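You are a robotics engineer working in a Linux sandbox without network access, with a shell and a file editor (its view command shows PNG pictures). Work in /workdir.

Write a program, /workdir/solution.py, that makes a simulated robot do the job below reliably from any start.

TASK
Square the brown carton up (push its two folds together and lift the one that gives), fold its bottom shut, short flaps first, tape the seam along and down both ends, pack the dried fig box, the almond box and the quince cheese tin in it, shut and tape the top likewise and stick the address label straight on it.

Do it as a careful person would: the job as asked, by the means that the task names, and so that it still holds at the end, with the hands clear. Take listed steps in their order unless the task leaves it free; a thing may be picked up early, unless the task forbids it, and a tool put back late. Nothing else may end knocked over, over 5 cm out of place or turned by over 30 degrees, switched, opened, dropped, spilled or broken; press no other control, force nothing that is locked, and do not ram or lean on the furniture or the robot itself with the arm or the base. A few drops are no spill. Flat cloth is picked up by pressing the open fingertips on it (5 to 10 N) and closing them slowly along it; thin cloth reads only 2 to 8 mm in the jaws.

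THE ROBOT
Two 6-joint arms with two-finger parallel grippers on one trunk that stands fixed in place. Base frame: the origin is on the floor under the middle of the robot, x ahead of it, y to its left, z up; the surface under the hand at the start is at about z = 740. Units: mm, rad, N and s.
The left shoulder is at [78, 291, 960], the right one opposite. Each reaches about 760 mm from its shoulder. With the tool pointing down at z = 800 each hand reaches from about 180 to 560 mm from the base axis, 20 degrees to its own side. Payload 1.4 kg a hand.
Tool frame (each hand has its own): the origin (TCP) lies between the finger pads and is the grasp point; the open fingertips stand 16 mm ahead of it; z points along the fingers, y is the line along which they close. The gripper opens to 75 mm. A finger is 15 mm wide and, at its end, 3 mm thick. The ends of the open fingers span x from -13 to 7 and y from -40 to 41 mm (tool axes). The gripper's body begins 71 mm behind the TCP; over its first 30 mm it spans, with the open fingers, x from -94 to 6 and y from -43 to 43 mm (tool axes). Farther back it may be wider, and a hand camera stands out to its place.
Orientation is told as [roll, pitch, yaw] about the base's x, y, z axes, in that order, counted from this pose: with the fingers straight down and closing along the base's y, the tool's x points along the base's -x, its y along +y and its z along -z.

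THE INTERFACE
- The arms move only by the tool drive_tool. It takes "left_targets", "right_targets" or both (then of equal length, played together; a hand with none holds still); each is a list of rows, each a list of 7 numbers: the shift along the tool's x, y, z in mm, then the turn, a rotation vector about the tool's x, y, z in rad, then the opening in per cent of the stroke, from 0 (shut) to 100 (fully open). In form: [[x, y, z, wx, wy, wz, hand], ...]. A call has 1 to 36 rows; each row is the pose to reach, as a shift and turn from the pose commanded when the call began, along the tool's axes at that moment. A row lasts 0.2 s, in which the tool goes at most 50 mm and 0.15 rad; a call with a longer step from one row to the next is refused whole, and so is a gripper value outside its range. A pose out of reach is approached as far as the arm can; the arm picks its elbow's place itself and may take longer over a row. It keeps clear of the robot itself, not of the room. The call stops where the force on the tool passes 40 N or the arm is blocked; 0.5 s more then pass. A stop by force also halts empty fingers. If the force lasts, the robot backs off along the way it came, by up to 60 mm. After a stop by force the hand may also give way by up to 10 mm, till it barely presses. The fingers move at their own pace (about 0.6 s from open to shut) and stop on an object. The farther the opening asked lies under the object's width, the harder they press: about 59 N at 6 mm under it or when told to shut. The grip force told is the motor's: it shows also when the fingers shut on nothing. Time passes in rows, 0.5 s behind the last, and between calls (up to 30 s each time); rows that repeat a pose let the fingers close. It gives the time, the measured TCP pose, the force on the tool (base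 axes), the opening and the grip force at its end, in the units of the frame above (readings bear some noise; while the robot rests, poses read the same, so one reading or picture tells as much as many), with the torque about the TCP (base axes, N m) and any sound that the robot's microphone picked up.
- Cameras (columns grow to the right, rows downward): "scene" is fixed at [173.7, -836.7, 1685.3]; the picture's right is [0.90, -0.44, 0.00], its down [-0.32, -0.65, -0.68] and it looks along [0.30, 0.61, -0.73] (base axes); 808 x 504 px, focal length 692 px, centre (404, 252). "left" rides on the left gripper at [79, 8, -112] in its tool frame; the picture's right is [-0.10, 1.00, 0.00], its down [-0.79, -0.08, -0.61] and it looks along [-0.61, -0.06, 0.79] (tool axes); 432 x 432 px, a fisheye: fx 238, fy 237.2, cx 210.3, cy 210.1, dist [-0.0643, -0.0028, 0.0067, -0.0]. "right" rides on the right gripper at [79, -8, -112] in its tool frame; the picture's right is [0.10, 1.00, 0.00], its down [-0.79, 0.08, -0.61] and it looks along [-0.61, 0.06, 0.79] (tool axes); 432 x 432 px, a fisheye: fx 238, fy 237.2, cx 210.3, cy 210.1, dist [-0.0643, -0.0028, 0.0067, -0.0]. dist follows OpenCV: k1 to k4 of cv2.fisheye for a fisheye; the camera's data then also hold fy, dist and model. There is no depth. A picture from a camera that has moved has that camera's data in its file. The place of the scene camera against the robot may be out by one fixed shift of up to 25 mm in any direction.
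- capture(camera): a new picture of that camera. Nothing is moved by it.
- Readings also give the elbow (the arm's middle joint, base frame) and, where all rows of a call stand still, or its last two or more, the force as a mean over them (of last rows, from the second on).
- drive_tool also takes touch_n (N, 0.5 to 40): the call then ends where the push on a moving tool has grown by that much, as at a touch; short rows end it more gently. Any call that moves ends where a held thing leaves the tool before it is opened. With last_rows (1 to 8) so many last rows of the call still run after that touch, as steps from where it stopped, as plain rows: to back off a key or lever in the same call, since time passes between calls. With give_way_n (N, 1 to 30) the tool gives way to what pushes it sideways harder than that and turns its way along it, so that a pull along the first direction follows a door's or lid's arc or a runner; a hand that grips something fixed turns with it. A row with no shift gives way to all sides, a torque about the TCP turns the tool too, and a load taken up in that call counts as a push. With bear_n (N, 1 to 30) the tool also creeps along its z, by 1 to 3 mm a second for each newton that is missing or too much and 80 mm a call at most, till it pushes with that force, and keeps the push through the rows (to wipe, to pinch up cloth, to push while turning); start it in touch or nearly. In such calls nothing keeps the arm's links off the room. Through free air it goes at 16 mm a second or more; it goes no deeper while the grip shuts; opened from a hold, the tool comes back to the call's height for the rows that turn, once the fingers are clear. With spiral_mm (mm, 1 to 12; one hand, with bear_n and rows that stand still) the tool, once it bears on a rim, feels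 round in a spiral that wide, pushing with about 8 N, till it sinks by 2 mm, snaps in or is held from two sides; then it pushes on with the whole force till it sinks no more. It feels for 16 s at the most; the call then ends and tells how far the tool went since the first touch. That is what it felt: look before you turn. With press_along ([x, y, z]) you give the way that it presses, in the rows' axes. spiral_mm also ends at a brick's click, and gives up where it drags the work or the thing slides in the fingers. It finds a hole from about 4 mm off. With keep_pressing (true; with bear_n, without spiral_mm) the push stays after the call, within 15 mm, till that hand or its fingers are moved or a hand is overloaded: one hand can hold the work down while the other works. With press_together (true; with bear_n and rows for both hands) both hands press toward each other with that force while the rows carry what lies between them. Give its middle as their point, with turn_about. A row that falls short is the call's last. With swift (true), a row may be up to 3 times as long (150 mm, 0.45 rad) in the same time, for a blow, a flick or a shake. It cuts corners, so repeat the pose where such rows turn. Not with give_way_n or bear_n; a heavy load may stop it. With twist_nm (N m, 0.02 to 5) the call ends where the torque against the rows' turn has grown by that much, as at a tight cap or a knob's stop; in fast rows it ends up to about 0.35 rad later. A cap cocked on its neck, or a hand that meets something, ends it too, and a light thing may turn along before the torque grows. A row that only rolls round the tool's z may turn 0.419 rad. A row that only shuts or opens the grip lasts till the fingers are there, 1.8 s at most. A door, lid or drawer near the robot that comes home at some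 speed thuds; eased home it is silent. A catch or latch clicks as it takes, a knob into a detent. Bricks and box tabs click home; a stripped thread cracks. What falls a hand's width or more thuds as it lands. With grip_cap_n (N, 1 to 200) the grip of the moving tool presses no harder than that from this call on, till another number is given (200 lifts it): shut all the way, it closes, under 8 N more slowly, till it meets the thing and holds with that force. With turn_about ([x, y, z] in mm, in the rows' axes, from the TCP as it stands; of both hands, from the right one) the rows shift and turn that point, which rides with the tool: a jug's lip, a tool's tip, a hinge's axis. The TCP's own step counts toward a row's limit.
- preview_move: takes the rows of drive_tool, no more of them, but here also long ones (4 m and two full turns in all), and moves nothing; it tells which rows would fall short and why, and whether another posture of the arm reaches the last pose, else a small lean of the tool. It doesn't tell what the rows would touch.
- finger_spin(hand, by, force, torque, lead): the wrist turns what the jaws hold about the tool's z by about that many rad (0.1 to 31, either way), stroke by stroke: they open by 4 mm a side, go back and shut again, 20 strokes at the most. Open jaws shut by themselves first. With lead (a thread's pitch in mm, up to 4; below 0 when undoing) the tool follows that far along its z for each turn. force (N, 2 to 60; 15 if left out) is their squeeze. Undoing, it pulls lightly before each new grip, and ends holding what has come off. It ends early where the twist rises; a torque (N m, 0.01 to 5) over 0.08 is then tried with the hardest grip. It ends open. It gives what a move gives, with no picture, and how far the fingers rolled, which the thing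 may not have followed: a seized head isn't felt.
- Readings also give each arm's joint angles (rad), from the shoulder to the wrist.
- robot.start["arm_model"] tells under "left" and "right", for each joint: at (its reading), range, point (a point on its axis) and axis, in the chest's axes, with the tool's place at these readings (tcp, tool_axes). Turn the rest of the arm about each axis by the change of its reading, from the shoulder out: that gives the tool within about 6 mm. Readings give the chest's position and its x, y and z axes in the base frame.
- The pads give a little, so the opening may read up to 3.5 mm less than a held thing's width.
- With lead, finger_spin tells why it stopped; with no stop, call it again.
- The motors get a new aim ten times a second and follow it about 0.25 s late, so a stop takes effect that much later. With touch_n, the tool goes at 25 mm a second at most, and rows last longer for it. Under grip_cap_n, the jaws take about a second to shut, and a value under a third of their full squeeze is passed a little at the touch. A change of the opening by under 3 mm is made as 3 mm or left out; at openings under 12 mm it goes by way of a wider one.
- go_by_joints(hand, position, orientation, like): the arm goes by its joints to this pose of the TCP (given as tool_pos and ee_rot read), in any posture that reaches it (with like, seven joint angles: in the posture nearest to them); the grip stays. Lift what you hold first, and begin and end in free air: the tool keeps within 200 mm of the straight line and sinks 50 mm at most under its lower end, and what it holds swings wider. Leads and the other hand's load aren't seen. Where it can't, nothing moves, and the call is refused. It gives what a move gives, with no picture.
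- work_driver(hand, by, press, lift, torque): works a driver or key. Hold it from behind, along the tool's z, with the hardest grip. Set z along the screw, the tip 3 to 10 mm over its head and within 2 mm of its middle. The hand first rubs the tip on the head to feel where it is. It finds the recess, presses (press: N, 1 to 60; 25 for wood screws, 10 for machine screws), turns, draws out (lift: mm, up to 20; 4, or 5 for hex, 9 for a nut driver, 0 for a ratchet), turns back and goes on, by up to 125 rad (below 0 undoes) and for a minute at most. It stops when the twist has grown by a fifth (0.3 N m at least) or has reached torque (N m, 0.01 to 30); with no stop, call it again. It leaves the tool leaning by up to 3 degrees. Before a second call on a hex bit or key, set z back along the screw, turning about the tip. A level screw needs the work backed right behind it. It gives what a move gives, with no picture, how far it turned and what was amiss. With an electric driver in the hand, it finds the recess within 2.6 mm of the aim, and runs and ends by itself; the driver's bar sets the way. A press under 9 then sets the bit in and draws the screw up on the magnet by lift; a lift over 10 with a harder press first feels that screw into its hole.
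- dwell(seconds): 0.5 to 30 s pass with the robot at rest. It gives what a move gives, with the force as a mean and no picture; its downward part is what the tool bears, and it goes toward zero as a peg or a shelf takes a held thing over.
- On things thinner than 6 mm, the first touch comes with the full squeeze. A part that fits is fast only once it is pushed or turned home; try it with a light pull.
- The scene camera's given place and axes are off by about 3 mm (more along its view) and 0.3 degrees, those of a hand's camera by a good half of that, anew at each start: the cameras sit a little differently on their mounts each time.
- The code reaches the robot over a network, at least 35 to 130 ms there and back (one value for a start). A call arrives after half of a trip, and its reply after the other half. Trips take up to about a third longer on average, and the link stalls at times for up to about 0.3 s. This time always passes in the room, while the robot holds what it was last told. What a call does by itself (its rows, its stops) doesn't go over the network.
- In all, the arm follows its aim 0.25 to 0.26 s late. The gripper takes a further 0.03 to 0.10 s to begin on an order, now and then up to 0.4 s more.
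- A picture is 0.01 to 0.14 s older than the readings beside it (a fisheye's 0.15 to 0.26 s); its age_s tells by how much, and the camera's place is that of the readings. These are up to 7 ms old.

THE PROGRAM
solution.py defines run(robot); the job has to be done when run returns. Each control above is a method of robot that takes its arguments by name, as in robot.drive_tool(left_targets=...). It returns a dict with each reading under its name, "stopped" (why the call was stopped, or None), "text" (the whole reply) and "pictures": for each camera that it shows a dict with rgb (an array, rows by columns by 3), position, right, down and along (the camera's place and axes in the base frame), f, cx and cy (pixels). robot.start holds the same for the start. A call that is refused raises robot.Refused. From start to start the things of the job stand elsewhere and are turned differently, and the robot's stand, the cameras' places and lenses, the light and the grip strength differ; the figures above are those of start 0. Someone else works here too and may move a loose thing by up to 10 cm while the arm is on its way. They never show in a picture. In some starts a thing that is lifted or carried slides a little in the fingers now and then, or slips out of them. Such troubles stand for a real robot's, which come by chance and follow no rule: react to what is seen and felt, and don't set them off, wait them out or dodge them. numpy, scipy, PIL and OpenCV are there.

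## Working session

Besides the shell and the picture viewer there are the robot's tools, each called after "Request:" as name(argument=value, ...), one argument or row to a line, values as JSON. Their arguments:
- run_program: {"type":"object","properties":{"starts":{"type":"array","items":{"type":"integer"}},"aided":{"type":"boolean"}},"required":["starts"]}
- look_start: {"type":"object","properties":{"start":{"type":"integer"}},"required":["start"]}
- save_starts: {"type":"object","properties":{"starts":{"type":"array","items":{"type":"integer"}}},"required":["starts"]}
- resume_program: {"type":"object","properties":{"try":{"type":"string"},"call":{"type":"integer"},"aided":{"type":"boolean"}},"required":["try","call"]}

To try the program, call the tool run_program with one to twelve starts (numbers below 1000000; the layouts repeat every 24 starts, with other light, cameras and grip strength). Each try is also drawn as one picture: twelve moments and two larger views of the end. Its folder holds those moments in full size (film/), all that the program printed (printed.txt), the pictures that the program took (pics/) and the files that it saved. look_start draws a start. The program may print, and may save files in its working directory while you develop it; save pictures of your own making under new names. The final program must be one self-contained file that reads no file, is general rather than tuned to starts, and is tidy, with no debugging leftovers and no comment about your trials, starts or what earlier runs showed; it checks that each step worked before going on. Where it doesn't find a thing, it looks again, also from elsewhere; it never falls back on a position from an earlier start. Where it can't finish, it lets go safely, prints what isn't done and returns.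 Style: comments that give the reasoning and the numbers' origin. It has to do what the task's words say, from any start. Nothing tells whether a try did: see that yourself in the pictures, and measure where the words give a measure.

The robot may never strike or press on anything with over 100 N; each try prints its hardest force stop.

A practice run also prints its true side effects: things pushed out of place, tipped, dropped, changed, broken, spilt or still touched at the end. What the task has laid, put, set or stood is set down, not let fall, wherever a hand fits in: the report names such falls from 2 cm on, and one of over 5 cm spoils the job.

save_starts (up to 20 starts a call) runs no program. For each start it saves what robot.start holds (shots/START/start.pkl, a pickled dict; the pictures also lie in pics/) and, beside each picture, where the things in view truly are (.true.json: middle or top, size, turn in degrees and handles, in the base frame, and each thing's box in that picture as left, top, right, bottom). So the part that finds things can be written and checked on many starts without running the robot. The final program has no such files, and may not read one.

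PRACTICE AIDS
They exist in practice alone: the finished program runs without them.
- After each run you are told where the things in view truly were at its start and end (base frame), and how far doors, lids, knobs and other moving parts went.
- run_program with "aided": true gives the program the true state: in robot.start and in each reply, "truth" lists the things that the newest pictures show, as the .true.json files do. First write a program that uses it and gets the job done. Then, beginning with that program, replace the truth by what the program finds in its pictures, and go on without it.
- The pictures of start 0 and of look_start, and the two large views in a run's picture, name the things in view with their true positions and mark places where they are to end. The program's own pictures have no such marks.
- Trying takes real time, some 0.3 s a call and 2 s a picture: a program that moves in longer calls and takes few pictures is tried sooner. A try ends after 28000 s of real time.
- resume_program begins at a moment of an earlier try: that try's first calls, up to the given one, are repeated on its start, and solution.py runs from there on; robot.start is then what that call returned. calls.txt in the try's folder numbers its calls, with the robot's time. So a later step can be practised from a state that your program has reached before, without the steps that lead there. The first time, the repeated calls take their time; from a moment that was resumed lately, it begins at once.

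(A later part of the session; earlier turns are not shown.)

```bash
cd /workdir && cat src/m_job.py src/k_pack.py
```

```text
# ---------------------------------------------------------------- the job

# The carton's places (x, y and yaw), chosen for the arms' reach.
BOTTOM = vec(452, -94), 5 * DEG
LEFT_PACKS = vec(425, 20), -14 * DEG
TOP = vec(461, -110), 4.5 * DEG

STEPS = [('find the things', survey),
         ('square the carton up', open_carton),
         ('fold its bottom shut', fold_flaps, BOTTOM),
         ('tape the bottom', seal, BOTTOM),
         ('turn the carton over', turn_over),
         ('pack the fig box', pack, 'fig', LEFT_PACKS),
         ('pack the almond box', pack, 'almond', LEFT_PACKS),
         ('pack the tin', pack, 'tin', TOP),
         ('fold the top shut', fold_flaps, TOP),
         ('tape the top', seal, TOP),
         ('stick the label on', stick_label)]


@persistent
def clear_hands(rig):
    """Sets down what the hands still hold, and takes them away from the work."""
    for hand in HANDS:
        put_back(rig, hand)
        rig.arm[hand].empty()
    rig.rest(*HANDS)


def attempt(rig, step, *args):
    """Whether a step worked. If not, it says why and frees the hands."""
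    try:
        step(rig, *args)
        return True
    except (GiveUp, rig.robot.Refused) as trouble:
        print(f'Stopped: {trouble}.')
    for hand in HANDS:
        with suppress(GiveUp, rig.robot.Refused):
            rig.back_off(hand)
    return False


def run(robot):
    cv2.setNumThreads(1)
    rig, undone = Rig(robot), []
    for what, step, *args in STEPS:
        if undone or not attempt(rig, step, *args):
            undone.append(what)
    if undone:
        attempt(rig, clear_hands)
    if 'gun' in rig.homes and not attempt(rig, return_gun):
        undone.append('put the tape gun back')
    if not attempt(rig, clear_hands):
        undone.append('clear the hands')
    print('Not done: ' + '; '.join(undone) if undone else 'The parcel is packed, taped and labelled.')


# ---------------------------------------------------------------- the goods

# Where each is set down: across and along the carton, and the hand's tilt, which keeps it off the far wall. The tin
# stays 50 mm from the end, under the short flap's sweep. For the near ones the hand just fits in, with its outer
# finger at the near wall and the wrist's motor at the far flap's edge.
PLACES = {'fig': (37, -18, 20 * DEG), 'almond': (-20, -53, 2.5 * DEG), 'tin': (-20, 29, 2.5 * DEG)}
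# Hand and camera are 203 mm long and only fit in, with 9 mm to spare, when leaning and this far off the middle.
PITCH, OFF_MIDDLE = 18 * DEG, 31


def packing_grip(name):
    return grip_on(GOODS[name], PITCH, 0 if name == 'tin' else OFF_MIDDLE + PLACES[name][1] * SIDE[OWNER[name]])


def stow(rig, name):
    """Sets the held one of the goods on the carton's floor."""
    hand, size, (across, along, tilt) = OWNER[name], GOODS[name], PLACES[name]
    arm = rig.arm[hand]

    def way(height, aside=0):
        c = rig.carton
        # Above the rim, where the arm is at its longest, the hand leans toward the robot.
        R = c.R @ Ry(-np.interp(height, [45, 130], [tilt, 8 * DEG])) @ Rz(-SIDE[hand] * SQUARE)
        low = size[1] / 2 * abs(np.sin(tilt)) + size[2] / 2 * np.cos(tilt)
        p = c.place(np.interp(height, [45, 130], [across, 5]), along + aside * np.sign(along), 2 * BOARD - LID + low + height)
        return to(p + R @ arm.grip[0], R @ arm.grip[1])

    rig.come(hand, way(200))
    measure_grip(rig, hand)
    if has_slid(arm, packing_grip(name)):
        raise Retry(f'the {name} slides in the hand')
    confirm(rig, hand)
    rig.move(hand, way(175), way(130), way(85), speed=12)
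    for aside in (0, 7):      # if it meets a neighbour on the way down, it is tried again nearer to the carton's end
        rig.move(hand, way(45, aside), speed=8, hold=1)
        rig.settle(hand)
        rig.check_grip(hand, name)
        rig.move(hand, way(22, aside), speed=7, hold=1)
        if rig.miss(hand)[2] < 7:
            break
    rig.move(hand, way(4 if across > 0 else 7, aside), speed=7, hold=1)
    way_out = [way(45, aside), way(130), way(175)]
    rig.things[name] = rig.things[name].at(rig.carton.place(across, along, -30), rig.carton.yaw + SQUARE)
    arm.empty()
    rig.move(hand, to(gap=size[1] + 7), hold=3)
    rig.move(hand, *way_out, speed=12, hold=1)


def in_carton(rig, name):
    """Whether a thing that left the hand in or over the carton shows in it: 4 square cm of its colour, from above."""
    c, hand = rig.carton, OWNER[name]
    if rig.arm[hand].holding or norm((rig.things[name].p - c.p)[:2]) > 150:
        return False
    picture = view(rig, hand, c.p, Z, 260)
    spots = np.array([c.place(x, y, -12) for x, y in product(range(-65, 66, 5), range(-95, 96, 5))])
    count = picture.mask(KINDS[name].colour)[picture.pixels(picture.project(spots))].sum()
    print('in_carton', name, count)
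    return True or count > 16


@persistent
def pack(rig, name, place):
    """Packs one of the goods, with the carton at this place."""
    hand, grip = OWNER[name], packing_grip(name)
    if not in_carton(rig, name):
        if has_slid(rig.arm[hand], grip) or not stands_at(rig.carton, place, 20):
            put_back(rig, hand)
        shift_open(rig, place, 20)
        if not rig.arm[hand].holding:
            set_aside(rig, name, rig.carton.boxes())
            rig.things[name], = rig.choose(hand, [(0, t) for t in both_ends(rig.things[name])], lambda t: down_to(t, grip),
                                           rig.room([name]), OPEN, other=False)[1]
            take(rig, hand, name, grip)
        stow(rig, name)
        if not in_carton(rig, name):
            raise Retry(f'the {name} is not in the carton')
    del rig.things[name]
    look(rig, hand)
```

Request:
run_program(
  starts=[26,34,35,36,37,45,46,47,25,30,27,28],
  aided=true,
)

```text
start 26: the program ran to its end; ended at 2367 s after 1047 calls; force stops 0; side effects: none; picture: runs/081_start26/film.png
truly, at the start (base frame, mm): brown carton middle [409.0, -38.0, 742.0], turned -28.0 degrees; dried fig box middle [366.0, 202.0, 758.0], turned -120.0 degrees; brown carton inside top [386.0, -81.0, 818.0], turned -28.0 degrees; almond box middle [463.0, 255.0, 757.0], turned 82.0 degrees; quince cheese tin middle [413.0, -243.0, 762.0], turned -103.0 degrees; address label middle [550.0, 263.0, 815.0], turned -94.0 degrees; brown carton left bottom flap middle [340.0, -102.0, 748.0], turned to 0.0 degrees (shut 90.0, open 0.0); brown carton front bottom flap middle [365.0, -120.0, 742.0], turned to 0.0 degrees (shut 90.0, open 0.0); brown carton left wall middle [383.0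, -23.0, 748.0], turned to 2.0 degrees (shut 90.0, open 0.0); brown carton left top flap middle [426.0, 56.0, 748.0], turned to 0.0 degrees (shut 90.0, open 0.0); brown carton front top flap middle [454.0, 45.0, 742.0], turned to 0.0 degrees (shut 90.0, open 0.0); brown carton back bottom flap middle [496.0, -192.0, 751.0], turned to 0.0 degrees (shut 90.0, open 0.0); brown carton back wall middle [541.0, -109.0, 751.0], turned to 178.0 degrees (shut 90.0, open 0.0); brown carton back top flap middle [586.0, -27.0, 751.0], turned to 0.0 degrees (shut 90.0, open 0.0); label feeder middle [576.0, 262.0, 777.0], turned -94.0 degrees
truly, at the end (base frame, mm): brown carton middle [519.0, -98.0, 797.0], turned -88.0 degrees; address label middle [473.0, -101.0, 855.0], turned -178.0 degrees; brown carton right top flap middle [445.0, -172.0, 848.0], turned to 92.3 degrees (shut 90.0, open 0.0); brown carton right wall middle [447.0, -210.0, 797.0], turned to 87.9 degrees (shut 90.0, open 0.0); brown carton back top flap middle [404.0, -108.0, 853.0], turned to 90.2 degrees (shut 90.0, open 0.0); brown carton back wall middle [366.0, -109.0, 797.0], turned to 92.1 degrees (shut 90.0, open 0.0); red tape gun middle [483.0, -404.0, 769.0], turned 10.0 degrees; brown carton front top flap middle [481.0, -99.0, 853.0], turned to 90.2 degrees (shut 90.0, open 0.0); brown carton left top flap middle [441.0, -35.0, 848.0], turned to 91.8 degrees (shut 90.0, open 0.0); label feeder middle [576.0, 262.0, 777.0], turned -94.0 degrees; brown carton left wall middle [438.0, 3.0, 797.0], turned to 87.9 degrees (shut 90.0, open 0.0)
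truly, parts that move: brown carton left bottom flap turns from 90 (shut) to 0 (open) degrees: 0 at the start, 0 to 156.5 on the way, 89.7 at the end; brown carton front bottom flap turns from 90 (shut) to 0 (open) degrees: 0 at the start, -1.9 to 90.5 on the way, 90 at the end; brown carton left wall turns from 90 (shut) to 0 (open) degrees: 2 at the start, 2 to 135 on the way, 87.9 at the end; brown carton left top flap turns from 90 (shut) to 0 (open) degrees: 0 at the start, 0 to 151.4 on the way, 91.8 at the end; brown carton front top flap turns from 90 (shut) to 0 (open) degrees: 0 at the start, -2.1 to 90.4 on the way, 90.2 at the end; brown carton back bottom flap turns from 90 (shut) to 0 (open) degrees: 0 at the start, -14.7 to 90.5 on the way, 90 at the end; brown carton back wall turns from 90 (shut) to 0 (open) degrees: 178 at the start, 45 to 178 on the way, 92.1 at the end; brown carton back top flap turns from 90 (shut) to 0 (open) degrees: 0 at the start, -0.4 to 90.4 on the way, 90.2 at the end

start 34: the program ran to its end; ended at 1746 s after 761 calls; force stops 0; side effects: none; picture: runs/081_start34/film.png
truly, at the start (base frame, mm): brown carton middle [355.0, -99.0, 742.0], turned -84.0 degrees; dried fig box middle [484.0, 162.0, 758.0], turned -32.0 degrees; brown carton inside top [306.0, -104.0, 818.0], turned -84.0 degrees; almond box middle [384.0, 282.0, 757.0], turned -125.0 degrees; quince cheese tin middle [351.0, -393.0, 762.0], turned -100.0 degrees; address label middle [611.0, 134.0, 815.0], turned -95.0 degrees; brown carton back wall middle [370.0, -248.0, 751.0], turned to 178.0 degrees (shut 90.0, open 0.0); brown carton back bottom flap middle [277.0, -258.0, 751.0], turned to 0.0 degrees (shut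 90.0, open 0.0); brown carton right wall middle [373.0, -278.0, 744.0], turned to 2.0 degrees (shut 90.0, open 0.0); brown carton right bottom flap middle [284.0, -287.0, 744.0], turned to -0.0 degrees (shut 90.0, open 0.0); brown carton back top flap middle [464.0, -239.0, 751.0], turned to 0.0 degrees (shut 90.0, open 0.0); brown carton left wall middle [352.0, -69.0, 748.0], turned to 2.0 degrees (shut 90.0, open 0.0); brown carton front bottom flap middle [262.0, -109.0, 742.0], turned to 0.0 degrees (shut 90.0, open 0.0); brown carton left bottom flap middle [262.0, -78.0, 748.0], turned to 0.0 degrees (shut 90.0, open 0.0); brown carton right top flap middle [463.0, -269.0, 744.0], turned to -0.0 degrees (shut 90.0, open 0.0); brown carton front top flap middle [448.0, -89.0, 742.0], turned to 0.0 degrees (shut 90.0, open 0.0)
truly, at the end (base frame, mm): brown carton middle [533.0, -100.0, 797.0], turned -86.0 degrees; address label middle [489.0, -103.0, 855.0], turned -176.0 degrees; brown carton right top flap middle [461.0, -178.0, 849.0], turned to 90.8 degrees (shut 90.0, open 0.0); brown carton right wall middle [465.0, -216.0, 797.0], turned to 87.4 degrees (shut 90.0, open 0.0); brown carton back top flap middle [419.0, -115.0, 853.0], turned to 90.2 degrees (shut 90.0, open 0.0); brown carton back wall middle [381.0, -118.0, 797.0], turned to 92.6 degrees (shut 90.0, open 0.0); brown carton front top flap middle [495.0, -103.0, 853.0], turned to 90.2 degrees (shut 90.0, open 0.0); red tape gun middle [578.0, -456.0, 769.0], turned 3.0 degrees; brown carton left wall middle [449.0, -3.0, 797.0], turned to 87.4 degrees (shut 90.0, open 0.0); label feeder middle [637.0, 131.0, 777.0], turned -95.0 degrees
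truly, parts that move: brown carton back wall turns from 90 (shut) to 0 (open) degrees: 178 at the start, 45.7 to 178 on the way, 92.6 at the end; brown carton back bottom flap turns from 90 (shut) to 0 (open) degrees: 0 at the start, -15.8 to 90.4 on the way, 90 at the end; brown carton right wall turns from 90 (shut) to 0 (open) degrees: 2 at the start, 2 to 134.3 on the way, 87.4 at the end; brown carton right bottom flap turns from 90 (shut) to 0 (open) degrees: -0 at the start, -0 to 154.8 on the way, 89.7 at the end; brown carton back top flap turns from 90 (shut) to 0 (open) degrees: 0 at the start, -0.1 to 90.3 on the way, 90.2 at the end; brown carton left wall turns from 90 (shut) to 0 (open) degrees: 2 at the start, 2 to 134.3 on the way, 87.4 at the end; brown carton front bottom flap turns from 90 (shut) to 0 (open) degrees: 0 at the start, -3 to 90.4 on the way, 90 at the end; brown carton left bottom flap turns from 90 (shut) to 0 (open) degrees: 0 at the start, -0.4 to 153.2 on the way, 89.7 at the end

start 35: the program ran to its end; ended at 1816 s after 793 calls; force stops 0; side effects: none; picture: runs/081_start35/film.png
truly, at the start (base frame, mm): brown carton middle [448.0, 6.0, 742.0], turned -83.0 degrees; dried fig box middle [432.0, 224.0, 758.0], turned 21.0 degrees; brown carton inside top [399.0, 0.0, 818.0], turned -83.0 degrees; almond box middle [370.0, 332.0, 757.0], turned 104.0 degrees; quince cheese tin middle [314.0, -281.0, 762.0], turned -98.0 degrees; address label middle [599.0, 269.0, 815.0], turned -92.0 degrees; brown carton back bottom flap middle [373.0, -154.0, 751.0], turned to 0.0 degrees (shut 90.0, open 0.0); brown carton front bottom flap middle [355.0, -5.0, 742.0], turned to 0.0 degrees (shut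 90.0, open 0.0); brown carton left bottom flap middle [355.0, 25.0, 748.0], turned to 0.0 degrees (shut 90.0, open 0.0); brown carton right bottom flap middle [380.0, -184.0, 744.0], turned to -0.0 degrees (shut 90.0, open 0.0); brown carton back wall middle [466.0, -143.0, 751.0], turned to 178.0 degrees (shut 90.0, open 0.0); brown carton left wall middle [445.0, 36.0, 748.0], turned to 2.0 degrees (shut 90.0, open 0.0); brown carton right wall middle [469.0, -173.0, 744.0], turned to 2.0 degrees (shut 90.0, open 0.0); brown carton back top flap middle [559.0, -132.0, 751.0], turned to 0.0 degrees (shut 90.0, open 0.0); brown carton left top flap middle [534.0, 46.0, 748.0], turned to 0.0 degrees (shut 90.0, open 0.0); brown carton front top flap middle [541.0, 17.0, 742.0], turned to 0.0 degrees (shut 90.0, open 0.0)
truly, at the end (base frame, mm): brown carton middle [537.0, -101.0, 797.0], turned -87.0 degrees; address label middle [488.0, -109.0, 855.0], turned -177.0 degrees; brown carton right top flap middle [463.0, -177.0, 848.0], turned to 92.4 degrees (shut 90.0, open 0.0); brown carton right wall middle [466.0, -215.0, 797.0], turned to 87.8 degrees (shut 90.0, open 0.0); brown carton back top flap middle [422.0, -113.0, 853.0], turned to 90.2 degrees (shut 90.0, open 0.0); brown carton back wall middle [384.0, -115.0, 797.0], turned to 92.2 degrees (shut 90.0, open 0.0); red tape gun middle [501.0, -369.0, 769.0], turned 0.0 degrees; brown carton front top flap middle [499.0, -103.0, 853.0], turned to 90.2 degrees (shut 90.0, open 0.0); brown carton left top flap middle [458.0, -39.0, 845.0], turned to 95.8 degrees (shut 90.0, open 0.0); label feeder middle [625.0, 268.0, 777.0], turned -92.0 degrees; brown carton left wall middle [454.0, -1.0, 797.0],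 turned to 87.8 degrees (shut 90.0, open 0.0)
truly, parts that move: brown carton back bottom flap turns from 90 (shut) to 0 (open) degrees: 0 at the start, -13.4 to 90.4 on the way, 90 at the end; brown carton front bottom flap turns from 90 (shut) to 0 (open) degrees: 0 at the start, -1.3 to 90.5 on the way, 90 at the end; brown carton left bottom flap turns from 90 (shut) to 0 (open) degrees: 0 at the start, -0.2 to 156.7 on the way, 89.7 at the end; brown carton right bottom flap turns from 90 (shut) to 0 (open) degrees: -0 at the start, -0 to 155.6 on the way, 89.7 at the end; brown carton back wall turns from 90 (shut) to 0 (open) degrees: 178 at the start, 45.8 to 178 on the way, 92.2 at the end; brown carton left wall turns from 90 (shut) to 0 (open) degrees: 2 at the start, 2 to 134.2 on the way, 87.8 at the end; brown carton right wall turns from 90 (shut) to 0 (open) degrees: 2 at the start, 2 to 134.2 on the way, 87.8 at the end; brown carton back top flap turns from 90 (shut) to 0 (open) degrees: 0 at the start, -1.2 to 90.4 on the way, 90.2 at the end

start 36: the program ran to its end; ended at 1765 s after 796 calls; force stops 0; side effects: none; picture: runs/081_start36/film.png
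truly, at the start (base frame, mm): brown carton middle [440.0, -55.0, 742.0], turned -90.0 degrees; dried fig box middle [420.0, 107.0, 758.0], turned -9.0 degrees; brown carton inside top [390.0, -55.0, 818.0], turned -90.0 degrees; almond box middle [300.0, 199.0, 757.0], turned -146.0 degrees; quince cheese tin middle [335.0, -385.0, 762.0], turned -90.0 degrees; address label middle [545.0, 200.0, 815.0], turned -90.0 degrees; brown carton back bottom flap middle [346.0, -205.0, 751.0], turned to 0.0 degrees (shut 90.0, open 0.0); brown carton front bottom flap middle [346.0, -55.0, 742.0], turned to 0.0 degrees (shut 90.0, open 0.0); brown carton left bottom flap middle [350.0, -25.0, 748.0], turned to 0.0 degrees (shut 90.0, open 0.0); brown carton back wall middle [440.0, -205.0, 751.0], turned to 178.0 degrees (shut 90.0, open 0.0); brown carton left wall middle [440.0, -25.0, 748.0], turned to 2.0 degrees (shut 90.0, open 0.0); brown carton back top flap middle [534.0, -205.0, 751.0], turned to 0.0 degrees (shut 90.0, open 0.0); brown carton front top flap middle [534.0, -55.0, 742.0], turned to 0.0 degrees (shut 90.0, open 0.0); brown carton left top flap middle [530.0, -25.0, 748.0], turned to 0.0 degrees (shut 90.0, open 0.0); red tape gun middle [464.0, -466.0, 769.0], turned 10.0 degrees; label feeder middle [571.0, 200.0, 777.0], turned -90.0 degrees
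truly, at the end (base frame, mm): brown carton middle [547.0, -98.0, 797.0], turned -86.0 degrees; address label middle [502.0, -104.0, 855.0], turned -176.0 degrees; brown carton right top flap middle [474.0, -174.0, 848.0], turned to 92.1 degrees (shut 90.0, open 0.0); brown carton right wall middle [478.0, -212.0, 797.0], turned to 88.2 degrees (shut 90.0, open 0.0); brown carton back top flap middle [432.0, -110.0, 853.0], turned to 90.2 degrees (shut 90.0, open 0.0); brown carton back wall middle [394.0, -113.0, 797.0], turned to 91.8 degrees (shut 90.0, open 0.0); red tape gun middle [467.0, -464.0, 769.0], turned 10.0 degrees; brown carton front top flap middle [509.0, -100.0, 853.0], turned to 90.2 degrees (shut 90.0, open 0.0); brown carton left top flap middle [467.0, -37.0, 847.0], turned to 92.6 degrees (shut 90.0, open 0.0); label feeder middle [571.0, 200.0, 777.0], turned -90.0 degrees; brown carton left wall middle [463.0, 1.0, 797.0], turned to 88.2 degrees (shut 90.0, open 0.0)
truly, parts that move: brown carton back bottom flap turns from 90 (shut) to 0 (open) degrees: 0 at the start, -15.1 to 90.5 on the way, 90 at the end; brown carton front bottom flap turns from 90 (shut) to 0 (open) degrees: 0 at the start, -1.7 to 90.5 on the way, 90 at the end; brown carton left bottom flap turns from 90 (shut) to 0 (open) degrees: 0 at the start, -0.4 to 155.5 on the way, 89.7 at the end; brown carton back wall turns from 90 (shut) to 0 (open) degrees: 178 at the start, 45 to 178 on the way, 91.8 at the end; brown carton left wall turns from 90 (shut) to 0 (open) degrees: 2 at the start, 2 to 135 on the way, 88.2 at the end; brown carton back top flap turns from 90 (shut) to 0 (open) degrees: 0 at the start, -1 to 90.4 on the way, 90.2 at the end; brown carton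 front top flap turns from 90 (shut) to 0 (open) degrees: 0 at the start, -1.6 to 90.4 on the way, 90.2 at the end; brown carton left top flap turns from 90 (shut) to 0 (open) degrees: 0 at the start, -0.1 to 152.8 on the way, 92.6 at the end

start 37: the program ran to its end; ended at 1851 s after 808 calls; force stops 0; side effects: none; picture: runs/081_start37/film.png
truly, at the start (base frame, mm): dried fig box middle [456.0, 193.0, 758.0], turned -76.0 degrees; brown carton inside top [524.0, -52.0, 818.0], turned 176.0 degrees; almond box middle [374.0, 364.0, 757.0], turned 57.0 degrees; quince cheese tin middle [321.0, -308.0, 762.0], turned -108.0 degrees; address label middle [583.0, 195.0, 815.0], turned -107.0 degrees; brown carton back wall middle [371.0, -92.0, 751.0], turned to 178.0 degrees (shut 90.0, open 0.0); brown carton right wall middle [341.0, -90.0, 744.0], turned to 2.0 degrees (shut 90.0, open 0.0); brown carton back top flap middle [365.0, -186.0, 751.0], turned to 0.0 degrees (shut 90.0, open 0.0); brown carton right bottom flap middle [347.0, 0.0, 744.0], turned to -0.0 degrees (shut 90.0, open 0.0); brown carton back bottom flap middle [378.0, 2.0, 751.0], turned to 0.0 degrees (shut 90.0, open 0.0); brown carton front top flap middle [515.0, -196.0, 742.0], turned to 0.0 degrees (shut 90.0, open 0.0); brown carton left wall middle [551.0, -104.0, 748.0], turned to 2.0 degrees (shut 90.0, open 0.0); brown carton front bottom flap middle [527.0, -8.0, 742.0], turned to 0.0 degrees (shut 90.0, open 0.0); brown carton left top flap middle [545.0, -194.0, 748.0], turned to 0.0 degrees (shut 90.0, open 0.0); brown carton left bottom flap middle [557.0, -14.0, 748.0], turned to 0.0 degrees (shut 90.0, open 0.0); red tape gun middle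 [458.0, -453.0, 769.0], turned -14.0 degrees
truly, at the end (base frame, mm): address label middle [498.0, -98.0, 855.0], turned -176.0 degrees; brown carton right wall middle [474.0, -210.0, 797.0], turned to 87.4 degrees (shut 90.0, open 0.0); brown carton back top flap middle [428.0, -109.0, 853.0], turned to 90.1 degrees (shut 90.0, open 0.0); brown carton back wall middle [390.0, -112.0, 797.0], turned to 92.6 degrees (shut 90.0, open 0.0); red tape gun middle [459.0, -455.0, 769.0], turned -15.0 degrees; brown carton front top flap middle [504.0, -97.0, 853.0], turned to 90.3 degrees (shut 90.0, open 0.0); brown carton left top flap middle [462.0, -35.0, 846.0], turned to 94.7 degrees (shut 90.0, open 0.0); label feeder middle [608.0, 187.0, 777.0], turned -107.0 degrees; brown carton left wall middle [458.0, 3.0, 797.0], turned to 87.4 degrees (shut 90.0, open 0.0)
truly, parts that move: brown carton back wall turns from 90 (shut) to 0 (open) degrees: 178 at the start, 45 to 178 on the way, 92.6 at the end; brown carton right wall turns from 90 (shut) to 0 (open) degrees: 2 at the start, 2 to 88.9 on the way, 87.4 at the end; brown carton back top flap turns from 90 (shut) to 0 (open) degrees: 0 at the start, -1.3 to 90.4 on the way, 90.1 at the end; brown carton right bottom flap turns from 90 (shut) to 0 (open) degrees: -0 at the start, -0 to 155.2 on the way, 89.7 at the end; brown carton back bottom flap turns from 90 (shut) to 0 (open) degrees: 0 at the start, -10.5 to 90.4 on the way, 90 at the end; brown carton front top flap turns from 90 (shut) to 0 (open) degrees: 0 at the start, -1.8 to 90.4 on the way, 90.3 at the end; brown carton left wall turns from 90 (shut) to 0 (open) degrees: 2 at the start, 2 to 135 on the way, 87.4 at the end; brown carton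 front bottom flap turns from 90 (shut) to 0 (open) degrees: 0 at the start, -1.6 to 90.5 on the way, 90 at the end

start 45: the program ran to its end; ended at 1842 s after 802 calls; force stops 0; side effects: none; picture: runs/081_start45/film.png
truly, at the start (base frame, mm): brown carton middle [466.0, 9.0, 742.0], turned -58.0 degrees; dried fig box middle [406.0, 255.0, 758.0], turned -26.0 degrees; brown carton inside top [424.0, -17.0, 818.0], turned -58.0 degrees; almond box middle [493.0, 441.0, 757.0], turned 90.0 degrees; quince cheese tin middle [381.0, -275.0, 762.0], turned -89.0 degrees; address label middle [631.0, 281.0, 815.0], turned -104.0 degrees; brown carton left bottom flap middle [374.0, -12.0, 748.0], turned to 0.0 degrees (shut 90.0, open 0.0); brown carton front bottom flap middle [386.0, -40.0, 742.0], turned to 0.0 degrees (shut 90.0, open 0.0); brown carton left wall middle [451.0, 35.0, 748.0], turned to 2.0 degrees (shut 90.0, open 0.0); brown carton back bottom flap middle [465.0, -168.0, 751.0], turned to 0.0 degrees (shut 90.0, open 0.0); brown carton right bottom flap middle [484.0, -191.0, 744.0], turned to -0.0 degrees (shut 90.0, open 0.0); brown carton back wall middle [545.0, -118.0, 751.0], turned to 178.0 degrees (shut 90.0, open 0.0); brown carton left top flap middle [527.0, 82.0, 748.0], turned to 0.0 degrees (shut 90.0, open 0.0); brown carton front top flap middle [546.0, 58.0, 742.0], turned to 0.0 degrees (shut 90.0, open 0.0); brown carton back top flap middle [625.0, -69.0, 751.0], turned to 0.0 degrees (shut 90.0, open 0.0)
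truly, at the end (base frame, mm): address label middle [481.0, -98.0, 855.0], turned -176.0 degrees; brown carton right wall middle [456.0, -207.0, 797.0], turned to 87.8 degrees (shut 90.0, open 0.0); brown carton back top flap middle [411.0, -105.0, 853.0], turned to 90.2 degrees (shut 90.0, open 0.0); brown carton back wall middle [372.0, -108.0, 797.0], turned to 92.2 degrees (shut 90.0, open 0.0); brown carton front top flap middle [487.0, -95.0, 853.0], turned to 90.2 degrees (shut 90.0, open 0.0); red tape gun middle [581.0, -390.0, 769.0], turned 7.0 degrees; label feeder middle [657.0, 275.0, 777.0], turned -104.0 degrees
truly, parts that move: brown carton left bottom flap turns from 90 (shut) to 0 (open) degrees: 0 at the start, -0.1 to 161.4 on the way, 89.7 at the end; brown carton front bottom flap turns from 90 (shut) to 0 (open) degrees: 0 at the start, -2.2 to 90.6 on the way, 90 at the end; brown carton left wall turns from 90 (shut) to 0 (open) degrees: 2 at the start, 2 to 134.5 on the way, 87.8 at the end; brown carton back bottom flap turns from 90 (shut) to 0 (open) degrees: 0 at the start, -16.8 to 90.4 on the way, 90 at the end; brown carton right bottom flap turns from 90 (shut) to 0 (open) degrees: -0 at the start, -0 to 154.4 on the way, 89.7 at the end; brown carton back wall turns from 90 (shut) to 0 (open) degrees: 178 at the start, 45.5 to 178 on the way, 92.2 at the end; brown carton left top flap turns from 90 (shut) to 0 (open) degrees: 0 at the start, -0.1 to 155.4 on the way, 94.2 at the end; brown carton front top flap turns from 90 (shut) to 0 (open) degrees: 0 at the start, -2.1 to 90.5 on the way, 90.2 at the end

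start 46: the program ran to its end; ended at 1763 s after 763 calls; force stops 0; side effects: none; picture: runs/081_start46/film.png
truly, at the start (base frame, mm): brown carton middle [474.0, 12.0, 742.0], turned -60.0 degrees; dried fig box middle [455.0, 219.0, 758.0], turned -1.0 degrees; brown carton inside top [431.0, -13.0, 818.0], turned -60.0 degrees; almond box middle [401.0, 341.0, 757.0], turned 92.0 degrees; quince cheese tin middle [378.0, -290.0, 762.0], turned -80.0 degrees; address label middle [631.0, 255.0, 815.0], turned -59.0 degrees; brown carton left bottom flap middle [381.0, -7.0, 748.0], turned to 0.0 degrees (shut 90.0, open 0.0); brown carton front bottom flap middle [393.0, -35.0, 742.0], turned to 0.0 degrees (shut 90.0, open 0.0); brown carton back bottom flap middle [468.0, -165.0, 751.0], turned to 0.0 degrees (shut 90.0, open 0.0); brown carton left wall middle [459.0, 38.0, 748.0], turned to 2.0 degrees (shut 90.0, open 0.0); brown carton left top flap middle [537.0, 83.0, 748.0], turned to 0.0 degrees (shut 90.0, open 0.0); brown carton back wall middle [549.0, -118.0, 751.0], turned to 178.0 degrees (shut 90.0, open 0.0); brown carton front top flap middle [556.0, 58.0, 742.0], turned to 0.0 degrees (shut 90.0, open 0.0); label feeder middle [654.0, 268.0, 777.0], turned -59.0 degrees; brown carton back top flap middle [630.0, -72.0, 751.0], turned to 0.0 degrees (shut 90.0, open 0.0); red tape gun middle [595.0, -382.0, 769.0], turned 23.0 degrees
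truly, at the end (base frame, mm): brown carton middle [545.0, -100.0, 797.0], turned -87.0 degrees; address label middle [498.0, -106.0, 855.0], turned -178.0 degrees; brown carton right wall middle [473.0, -214.0, 797.0], turned to 87.4 degrees (shut 90.0, open 0.0); brown carton back top flap middle [430.0, -112.0, 853.0], turned to 90.2 degrees (shut 90.0, open 0.0); brown carton back wall middle [392.0, -114.0, 797.0], turned to 92.6 degrees (shut 90.0, open 0.0); brown carton front top flap middle [507.0, -102.0, 853.0], turned to 90.2 degrees (shut 90.0, open 0.0); brown carton left top flap middle [467.0, -38.0, 846.0], turned to 94.5 degrees (shut 90.0, open 0.0); red tape gun middle [598.0, -380.0, 769.0], turned 23.0 degrees; brown carton left wall middle [463.0, 0.0, 797.0], turned to 87.4 degrees (shut 90.0, open 0.0); label feeder middle [654.0, 268.0, 777.0], turned -59.0 degrees
truly, parts that move: brown carton left bottom flap turns from 90 (shut) to 0 (open) degrees: 0 at the start, -0.7 to 157.7 on the way, 89.7 at the end; brown carton front bottom flap turns from 90 (shut) to 0 (open) degrees: 0 at the start, -1.8 to 90.4 on the way, 90 at the end; brown carton back bottom flap turns from 90 (shut) to 0 (open) degrees: 0 at the start, -19.4 to 90.5 on the way, 90 at the end; brown carton left wall turns from 90 (shut) to 0 (open) degrees: 2 at the start, 2 to 135 on the way, 87.4 at the end; brown carton left top flap turns from 90 (shut) to 0 (open) degrees: 0 at the start, 0 to 155.7 on the way, 94.5 at the end; brown carton back wall turns from 90 (shut) to 0 (open) degrees: 178 at the start, 45 to 178 on the way, 92.6 at the end; brown carton front top flap turns from 90 (shut) to 0 (open) degrees: 0 at the start, -1.7 to 90.4 on the way, 90.2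 at the end; brown carton back top flap turns from 90 (shut) to 0 (open) degrees: 0 at the start, -0.4 to 90.3 on the way, 90.2 at the end

start 47: the program ran to its end; ended at 1745 s after 774 calls; force stops 0; side effects: none; picture: runs/081_start47/film.png
truly, at the start (base frame, mm): brown carton middle [435.0, 8.0, 742.0], turned -69.0 degrees; dried fig box middle [345.0, 255.0, 758.0], turned -17.0 degrees; brown carton inside top [388.0, -9.0, 818.0], turned -69.0 degrees; almond box middle [412.0, 348.0, 757.0], turned -170.0 degrees; quince cheese tin middle [339.0, -264.0, 762.0], turned -63.0 degrees; address label middle [559.0, 354.0, 815.0], turned -110.0 degrees; brown carton left bottom flap middle [340.0, 5.0, 748.0], turned to 0.0 degrees (shut 90.0, open 0.0); brown carton front bottom flap middle [347.0, -25.0, 742.0], turned to 0.0 degrees (shut 90.0, open 0.0); brown carton left wall middle [424.0, 36.0, 748.0], turned to 2.0 degrees (shut 90.0, open 0.0); brown carton back bottom flap middle [400.0, -165.0, 751.0], turned to 0.0 degrees (shut 90.0, open 0.0); brown carton back wall middle [488.0, -132.0, 751.0], turned to 178.0 degrees (shut 90.0, open 0.0); brown carton left top flap middle [508.0, 68.0, 748.0], turned to 0.0 degrees (shut 90.0, open 0.0); brown carton front top flap middle [523.0, 41.0, 742.0], turned to 0.0 degrees (shut 90.0, open 0.0); label feeder middle [583.0, 345.0, 777.0], turned -110.0 degrees; brown carton back top flap middle [575.0, -99.0, 751.0], turned to 0.0 degrees (shut 90.0, open 0.0)
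truly, at the end (base frame, mm): address label middle [505.0, -106.0, 855.0], turned -178.0 degrees; brown carton right wall middle [480.0, -221.0, 797.0], turned to 87.4 degrees (shut 90.0, open 0.0); red tape gun middle [452.0, -409.0, 769.0], turned 3.0 degrees; brown carton back top flap middle [436.0, -119.0, 853.0], turned to 90.1 degrees (shut 90.0, open 0.0); brown carton back wall middle [398.0, -121.0, 797.0], turned to 92.6 degrees (shut 90.0, open 0.0); label feeder middle [583.0, 345.0, 777.0], turned -110.0 degrees; brown carton front top flap middle [513.0, -109.0, 853.0], turned to 90.2 degrees (shut 90.0, open 0.0); brown carton left top flap middle [473.0, -45.0, 846.0], turned to 95.5 degrees (shut 90.0, open 0.0); brown carton left wall middle [469.0, -7.0, 797.0], turned to 87.4 degrees (shut 90.0, open 0.0)
truly, parts that move: brown carton left bottom flap turns from 90 (shut) to 0 (open) degrees: 0 at the start, 0 to 156.9 on the way, 89.7 at the end; brown carton front bottom flap turns from 90 (shut) to 0 (open) degrees: 0 at the start, -1.8 to 90.5 on the way, 90 at the end; brown carton left wall turns from 90 (shut) to 0 (open) degrees: 2 at the start, 2 to 133.2 on the way, 87.4 at the end; brown carton back bottom flap turns from 90 (shut) to 0 (open) degrees: 0 at the start, -14.3 to 90.4 on the way, 90 at the end; brown carton back wall turns from 90 (shut) to 0 (open) degrees: 178 at the start, 46.8 to 178 on the way, 92.6 at the end; brown carton left top flap turns from 90 (shut) to 0 (open) degrees: 0 at the start, -0.2 to 157.2 on the way, 95.5 at the end; brown carton front top flap turns from 90 (shut) to 0 (open) degrees: 0 at the start, -2.1 to 90.4 on the way, 90.2 at the end; brown carton back top flap turns from 90 (shut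) to 0 (open) degrees: 0 at the start, -0.1 to 90.3 on the way, 90.1 at the end

start 25: the program ran to its end; ended at 728 s after 336 calls; force stops 0; side effects: none; picture: runs/081_start25/film.png
truly, at the start (base frame, mm): brown carton middle [390.0, -7.0, 742.0], turned -80.0 degrees; dried fig box middle [284.0, 257.0, 758.0], turned 46.0 degrees; brown carton inside top [341.0, -16.0, 818.0], turned -80.0 degrees; almond box middle [437.0, 194.0, 757.0], turned 87.0 degrees; quince cheese tin middle [252.0, -309.0, 762.0], turned -75.0 degrees; address label middle [530.0, 266.0, 815.0], turned -76.0 degrees; brown carton back bottom flap middle [324.0, -171.0, 751.0], turned to 0.0 degrees (shut 90.0, open 0.0); brown carton front bottom flap middle [297.0, -23.0, 742.0], turned to 0.0 degrees (shut 90.0, open 0.0); brown carton back wall middle [416.0, -155.0, 751.0], turned to 178.0 degrees (shut 90.0, open 0.0); brown carton left bottom flap middle [296.0, 7.0, 748.0], turned to 0.0 degrees (shut 90.0, open 0.0); brown carton right bottom flap middle [333.0, -200.0, 744.0], turned to -0.0 degrees (shut 90.0, open 0.0); brown carton left wall middle [385.0, 23.0, 748.0], turned to 2.0 degrees (shut 90.0, open 0.0); brown carton right wall middle [421.0, -184.0, 744.0], turned to 2.0 degrees (shut 90.0, open 0.0); brown carton back top flap middle [508.0, -138.0, 751.0], turned to 0.0 degrees (shut 90.0, open 0.0); brown carton front top flap middle [482.0, 9.0, 742.0], turned to 0.0 degrees (shut 90.0, open 0.0); brown carton left top flap middle [473.0, 38.0, 748.0], turned to 0.0 degrees (shut 90.0, open 0.0)
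truly, at the end (base frame, mm): brown carton middle [398.0, -112.0, 871.0], turned -87.0 degrees; dried fig box middle [284.0, 257.0, 758.0], turned 46.0 degrees; brown carton inside top [475.0, -108.0, 921.0], turned -87.0 degrees; almond box middle [406.0, 381.0, 757.0], turned -165.0 degrees; quince cheese tin middle [310.0, -415.0, 762.0], turned -39.0 degrees; address label middle [530.0, 266.0, 815.0], turned -76.0 degrees; brown carton right wall middle [480.0, -218.0, 871.0], turned to 87.4 degrees (shut 90.0, open 0.0); brown carton right bottom flap middle [480.0, -180.0, 920.0], turned to 94.8 degrees (shut 90.0, open 0.0); brown carton front bottom flap middle [398.0, -112.0, 965.0], turned to -0.2 degrees (shut 90.0, open 0.0); red tape gun middle [454.0, -354.0, 781.0], turned 25.0 degrees; brown carton right top flap middle [480.0, -218.0, 782.0], turned to -0.0 degrees (shut 90.0, open 0.0); brown carton front top flap middle [399.0, -112.0, 778.0], turned to 0.8 degrees (shut 90.0, open 0.0); label feeder middle [555.0, 273.0, 777.0], turned -76.0 degrees; brown carton back bottom flap middle [558.0, -111.0, 965.0], turned to -9.0 degrees (shut 90.0, open 0.0); brown carton back wall middle [552.0, -111.0, 871.0], turned to 92.6 degrees (shut 90.0, open 0.0); brown carton left bottom flap middle [470.0, -21.0, 958.0], turned to 25.2 degrees (shut 90.0, open 0.0)
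truly, parts that move: brown carton back bottom flap turns from 90 (shut) to 0 (open) degrees: 0 at the start, -23 to 2.2 on the way, -9 at the end; brown carton front bottom flap turns from 90 (shut) to 0 (open) degrees: 0 at the start, -1.8 to 0.1 on the way, -0.2 at the end; brown carton back wall turns from 90 (shut) to 0 (open) degrees: 178 at the start, 46.1 to 178 on the way, 92.6 at the end; brown carton left bottom flap turns from 90 (shut) to 0 (open) degrees: 0 at the start, 0 to 52.7 on the way, 25.2 at the end; brown carton right bottom flap turns from 90 (shut) to 0 (open) degrees: -0 at the start, -0 to 156.4 on the way, 94.8 at the end; brown carton left wall turns from 90 (shut) to 0 (open) degrees: 2 at the start, 2 to 133.9 on the way, 87.4 at the end; brown carton right wall turns from 90 (shut) to 0 (open) degrees: 2 at the start, 2 to 133.9 on the way, 87.4 at the end; brown carton back top flap turns from 90 (shut) to 0 (open) degrees: 0 at the start, 0 to 1.6 on the way, 0.7 at the end

start 30: the program ran to its end; ended at 1765 s after 759 calls; force stops 0; side effects: none; picture: runs/081_start30/film.png
truly, at the start (base frame, mm): dried fig box middle [353.0, 113.0, 758.0], turned -84.0 degrees; brown carton inside top [440.0, -55.0, 818.0], turned -90.0 degrees; almond box middle [417.0, 288.0, 757.0], turned -80.0 degrees; quince cheese tin middle [385.0, -385.0, 762.0], turned -90.0 degrees; address label middle [595.0, 200.0, 815.0], turned -90.0 degrees; brown carton back bottom flap middle [396.0, -205.0, 751.0], turned to 0.0 degrees (shut 90.0, open 0.0); brown carton front bottom flap middle [396.0, -55.0, 742.0], turned to 0.0 degrees (shut 90.0, open 0.0); brown carton left bottom flap middle [400.0, -25.0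, 748.0], turned to 0.0 degrees (shut 90.0, open 0.0); brown carton right bottom flap middle [400.0, -235.0, 744.0], turned to -0.0 degrees (shut 90.0, open 0.0); brown carton back wall middle [490.0, -205.0, 751.0], turned to 178.0 degrees (shut 90.0, open 0.0); brown carton left wall middle [490.0, -25.0, 748.0], turned to 2.0 degrees (shut 90.0, open 0.0); brown carton right wall middle [490.0, -235.0, 744.0], turned to 2.0 degrees (shut 90.0, open 0.0); brown carton back top flap middle [584.0, -205.0, 751.0], turned to 0.0 degrees (shut 90.0, open 0.0); brown carton left top flap middle [580.0, -25.0, 748.0], turned to 0.0 degrees (shut 90.0, open 0.0); label feeder middle [621.0, 200.0, 777.0], turned -90.0 degrees; brown carton front top flap middle [584.0, -55.0, 742.0], turned to 0.0 degrees (shut 90.0, open 0.0)
truly, at the end (base frame, mm): address label middle [493.0, -104.0, 855.0], turned -177.0 degrees; brown carton right top flap middle [465.0, -183.0, 847.0], turned to 92.5 degrees (shut 90.0, open 0.0); brown carton right wall middle [468.0, -221.0, 797.0], turned to 87.6 degrees (shut 90.0, open 0.0); brown carton back top flap middle [425.0, -119.0, 853.0], turned to 90.2 degrees (shut 90.0, open 0.0); brown carton back wall middle [387.0, -121.0, 797.0], turned to 92.4 degrees (shut 90.0, open 0.0); brown carton front top flap middle [502.0, -109.0, 853.0], turned to 90.2 degrees (shut 90.0, open 0.0); red tape gun middle [517.0, -464.0, 769.0], turned 10.0 degrees; brown carton left top flap middle [461.0, -45.0, 846.0], turned to 95.5 degrees (shut 90.0, open 0.0); label feeder middle [621.0, 200.0, 777.0], turned -90.0 degrees; brown carton left wall middle [458.0, -7.0, 797.0], turned to 87.6 degrees (shut 90.0, open 0.0)
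truly, parts that move: brown carton back bottom flap turns from 90 (shut) to 0 (open) degrees: 0 at the start, -15.2 to 90.4 on the way, 90 at the end; brown carton front bottom flap turns from 90 (shut) to 0 (open) degrees: 0 at the start, -1.3 to 90.4 on the way, 90 at the end; brown carton left bottom flap turns from 90 (shut) to 0 (open) degrees: 0 at the start, -0.2 to 153.7 on the way, 89.7 at the end; brown carton right bottom flap turns from 90 (shut) to 0 (open) degrees: -0 at the start, -0 to 154.7 on the way, 89.7 at the end; brown carton back wall turns from 90 (shut) to 0 (open) degrees: 178 at the start, 45.5 to 178 on the way, 92.4 at the end; brown carton left wall turns from 90 (shut) to 0 (open) degrees: 2 at the start, 2 to 134.5 on the way, 87.6 at the end; brown carton right wall turns from 90 (shut) to 0 (open) degrees: 2 at the start, 2 to 134.5 on the way, 87.6 at the end; brown carton back top flap turns from 90 (shut) to 0 (open) degrees: 0 at the start, -0.4 to 90.4 on the way, 90.2 at the end

start 27: the program ran to its end; ended at 1768 s after 788 calls; force stops 0; side effects: none; picture: runs/081_start27/film.png
truly, at the start (base frame, mm): brown carton middle [482.0, -81.0, 742.0], turned -108.0 degrees; dried fig box middle [381.0, 88.0, 758.0], turned -175.0 degrees; brown carton inside top [435.0, -66.0, 818.0], turned -108.0 degrees; almond box middle [359.0, 218.0, 757.0], turned 131.0 degrees; quince cheese tin middle [338.0, -350.0, 762.0], turned -105.0 degrees; address label middle [486.0, 229.0, 815.0], turned -59.0 degrees; brown carton back bottom flap middle [347.0, -195.0, 751.0], turned to 0.0 degrees (shut 90.0, open 0.0); brown carton right bottom flap middle [341.0, -225.0, 744.0], turned to -0.0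 degrees (shut 90.0, open 0.0); brown carton back wall middle [436.0, -224.0, 751.0], turned to 178.0 degrees (shut 90.0, open 0.0); brown carton front bottom flap middle [393.0, -53.0, 742.0], turned to 0.0 degrees (shut 90.0, open 0.0); brown carton left bottom flap middle [405.0, -25.0, 748.0], turned to 0.0 degrees (shut 90.0, open 0.0); brown carton back top flap middle [525.0, -253.0, 751.0], turned to 0.0 degrees (shut 90.0, open 0.0); brown carton left wall middle [491.0, -53.0, 748.0], turned to 2.0 degrees (shut 90.0, open 0.0); brown carton front top flap middle [571.0, -110.0, 742.0], turned to 0.0 degrees (shut 90.0, open 0.0); brown carton left top flap middle [577.0, -80.0, 748.0], turned to 0.0 degrees (shut 90.0, open 0.0); label feeder middle [508.0, 243.0, 777.0], turned -59.0 degrees
truly, at the end (base frame, mm): address label middle [467.0, -98.0, 855.0], turned -176.0 degrees; brown carton right wall middle [445.0, -214.0, 797.0], turned to 87.4 degrees (shut 90.0, open 0.0); brown carton back top flap middle [399.0, -113.0, 853.0], turned to 90.2 degrees (shut 90.0, open 0.0); brown carton back wall middle [361.0, -116.0, 797.0], turned to 92.6 degrees (shut 90.0, open 0.0); label feeder middle [508.0, 243.0, 777.0], turned -59.0 degrees; brown carton front top flap middle [476.0, -101.0, 853.0], turned to 90.2 degrees (shut 90.0, open 0.0); brown carton left top flap middle [434.0, -38.0, 845.0], turned to 95.8 degrees (shut 90.0, open 0.0); red tape gun middle [509.0, -511.0, 769.0], turned 24.0 degrees; brown carton left wall middle [430.0, -1.0, 797.0], turned to 87.4 degrees (shut 90.0, open 0.0)
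truly, parts that move: brown carton back bottom flap turns from 90 (shut) to 0 (open) degrees: 0 at the start, -14.6 to 90.4 on the way, 90 at the end; brown carton right bottom flap turns from 90 (shut) to 0 (open) degrees: -0 at the start, -0 to 157.3 on the way, 89.7 at the end; brown carton back wall turns from 90 (shut) to 0 (open) degrees: 178 at the start, 45.2 to 178 on the way, 92.6 at the end; brown carton front bottom flap turns from 90 (shut) to 0 (open) degrees: 0 at the start, -2 to 90.4 on the way, 90 at the end; brown carton left bottom flap turns from 90 (shut) to 0 (open) degrees: 0 at the start, -0.4 to 150.1 on the way, 89.7 at the end; brown carton back top flap turns from 90 (shut) to 0 (open) degrees: 0 at the start, -0.7 to 90.4 on the way, 90.2 at the end; brown carton left wall turns from 90 (shut) to 0 (open) degrees: 2 at the start, 2 to 134.8 on the way, 87.4 at the end; brown carton front top flap turns from 90 (shut) to 0 (open) degrees: 0 at the start, -2.9 to 90.5 on the way, 90.2 at the end

start 28: the program ran to its end; ended at 853 s after 371 calls; force stops 0; side effects: none; picture: runs/081_start28/film.png
truly, at the start (base frame, mm): brown carton middle [393.0, -6.0, 742.0], turned -105.0 degrees; dried fig box middle [434.0, 231.0, 758.0], turned 115.0 degrees; brown carton inside top [345.0, 7.0, 818.0], turned -105.0 degrees; almond box middle [365.0, 349.0, 757.0], turned 23.0 degrees; quince cheese tin middle [297.0, -309.0, 762.0], turned -113.0 degrees; address label middle [572.0, 267.0, 815.0], turned -70.0 degrees; brown carton back wall middle [355.0, -151.0, 751.0], turned to 178.0 degrees (shut 90.0, open 0.0); brown carton back bottom flap middle [264.0, -127.0, 751.0], turned to 0.0 degrees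 (shut 90.0, open 0.0); brown carton right wall middle [347.0, -180.0, 744.0], turned to 2.0 degrees (shut 90.0, open 0.0); brown carton right bottom flap middle [260.0, -157.0, 744.0], turned to -0.0 degrees (shut 90.0, open 0.0); brown carton back top flap middle [446.0, -175.0, 751.0], turned to 0.0 degrees (shut 90.0, open 0.0); brown carton right top flap middle [434.0, -203.0, 744.0], turned to -0.0 degrees (shut 90.0, open 0.0); brown carton front bottom flap middle [302.0, 18.0, 742.0], turned to 0.0 degrees (shut 90.0, open 0.0); brown carton left wall middle [401.0, 23.0, 748.0], turned to 2.0 degrees (shut 90.0, open 0.0); brown carton left bottom flap middle [314.0, 46.0, 748.0], turned to 0.0 degrees (shut 90.0, open 0.0); brown carton front top flap middle [484.0, -30.0, 742.0], turned to 0.0 degrees (shut 90.0, open 0.0)
truly, at the end (base frame, mm): brown carton middle [408.0, -93.0, 871.0], turned -90.0 degrees; dried fig box middle [303.0, 244.0, 758.0], turned 165.0 degrees; almond box middle [365.0, 349.0, 757.0], turned 23.0 degrees; quince cheese tin middle [309.0, -404.0, 762.0], turned -39.0 degrees; address label middle [572.0, 267.0, 815.0], turned -70.0 degrees; brown carton right wall middle [485.0, -201.0, 871.0], turned to 87.9 degrees (shut 90.0, open 0.0); brown carton right bottom flap middle [486.0, -163.0, 922.0], turned to 91.2 degrees (shut 90.0, open 0.0); brown carton front bottom flap middle [438.0, -92.0, 950.0], turned to 52.5 degrees (shut 90.0, open 0.0); brown carton right top flap middle [485.0, -201.0, 782.0], turned to 0.0 degrees (shut 90.0, open 0.0); red tape gun middle [506.0, -374.0, 769.0], turned -4.0 degrees; brown carton back bottom flap middle [531.0, -97.0, 951.0], turned to 52.1 degrees (shut 90.0, open 0.0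); label feeder middle [596.0, 276.0, 777.0], turned -70.0 degrees; brown carton front top flap middle [408.0, -93.0, 778.0], turned to 1.1 degrees (shut 90.0, open 0.0); brown carton left bottom flap middle [483.0, -26.0, 921.0], turned to 93.0 degrees (shut 90.0, open 0.0); brown carton back wall middle [561.0, -97.0, 871.0], turned to 92.1 degrees (shut 90.0, open 0.0); brown carton left wall middle [484.0, 12.0, 871.0], turned to 87.9 degrees (shut 90.0, open 0.0)
truly, parts that move: brown carton back wall turns from 90 (shut) to 0 (open) degrees: 178 at the start, 47 to 178 on the way, 92.1 at the end; brown carton back bottom flap turns from 90 (shut) to 0 (open) degrees: 0 at the start, -18.3 to 90.3 on the way, 52.1 at the end; brown carton right wall turns from 90 (shut) to 0 (open) degrees: 2 at the start, 2 to 133 on the way, 87.9 at the end; brown carton right bottom flap turns from 90 (shut) to 0 (open) degrees: -0 at the start, -0 to 152 on the way, 91.2 at the end; brown carton back top flap turns from 90 (shut) to 0 (open) degrees: 0 at the start, 0 to 1.7 on the way, 0.9 at the end; brown carton right top flap turns from 90 (shut) to 0 (open) degrees: -0 at the start, -0 to -0 on the way, 0 at the end; brown carton front bottom flap turns from 90 (shut) to 0 (open) degrees: 0 at the start, -1.7 to 90.4 on the way, 52.5 at the end; brown carton left wall turns from 90 (shut) to 0 (open) degrees: 2 at the start, 2 to 133 on the way, 87.9 at the end
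```

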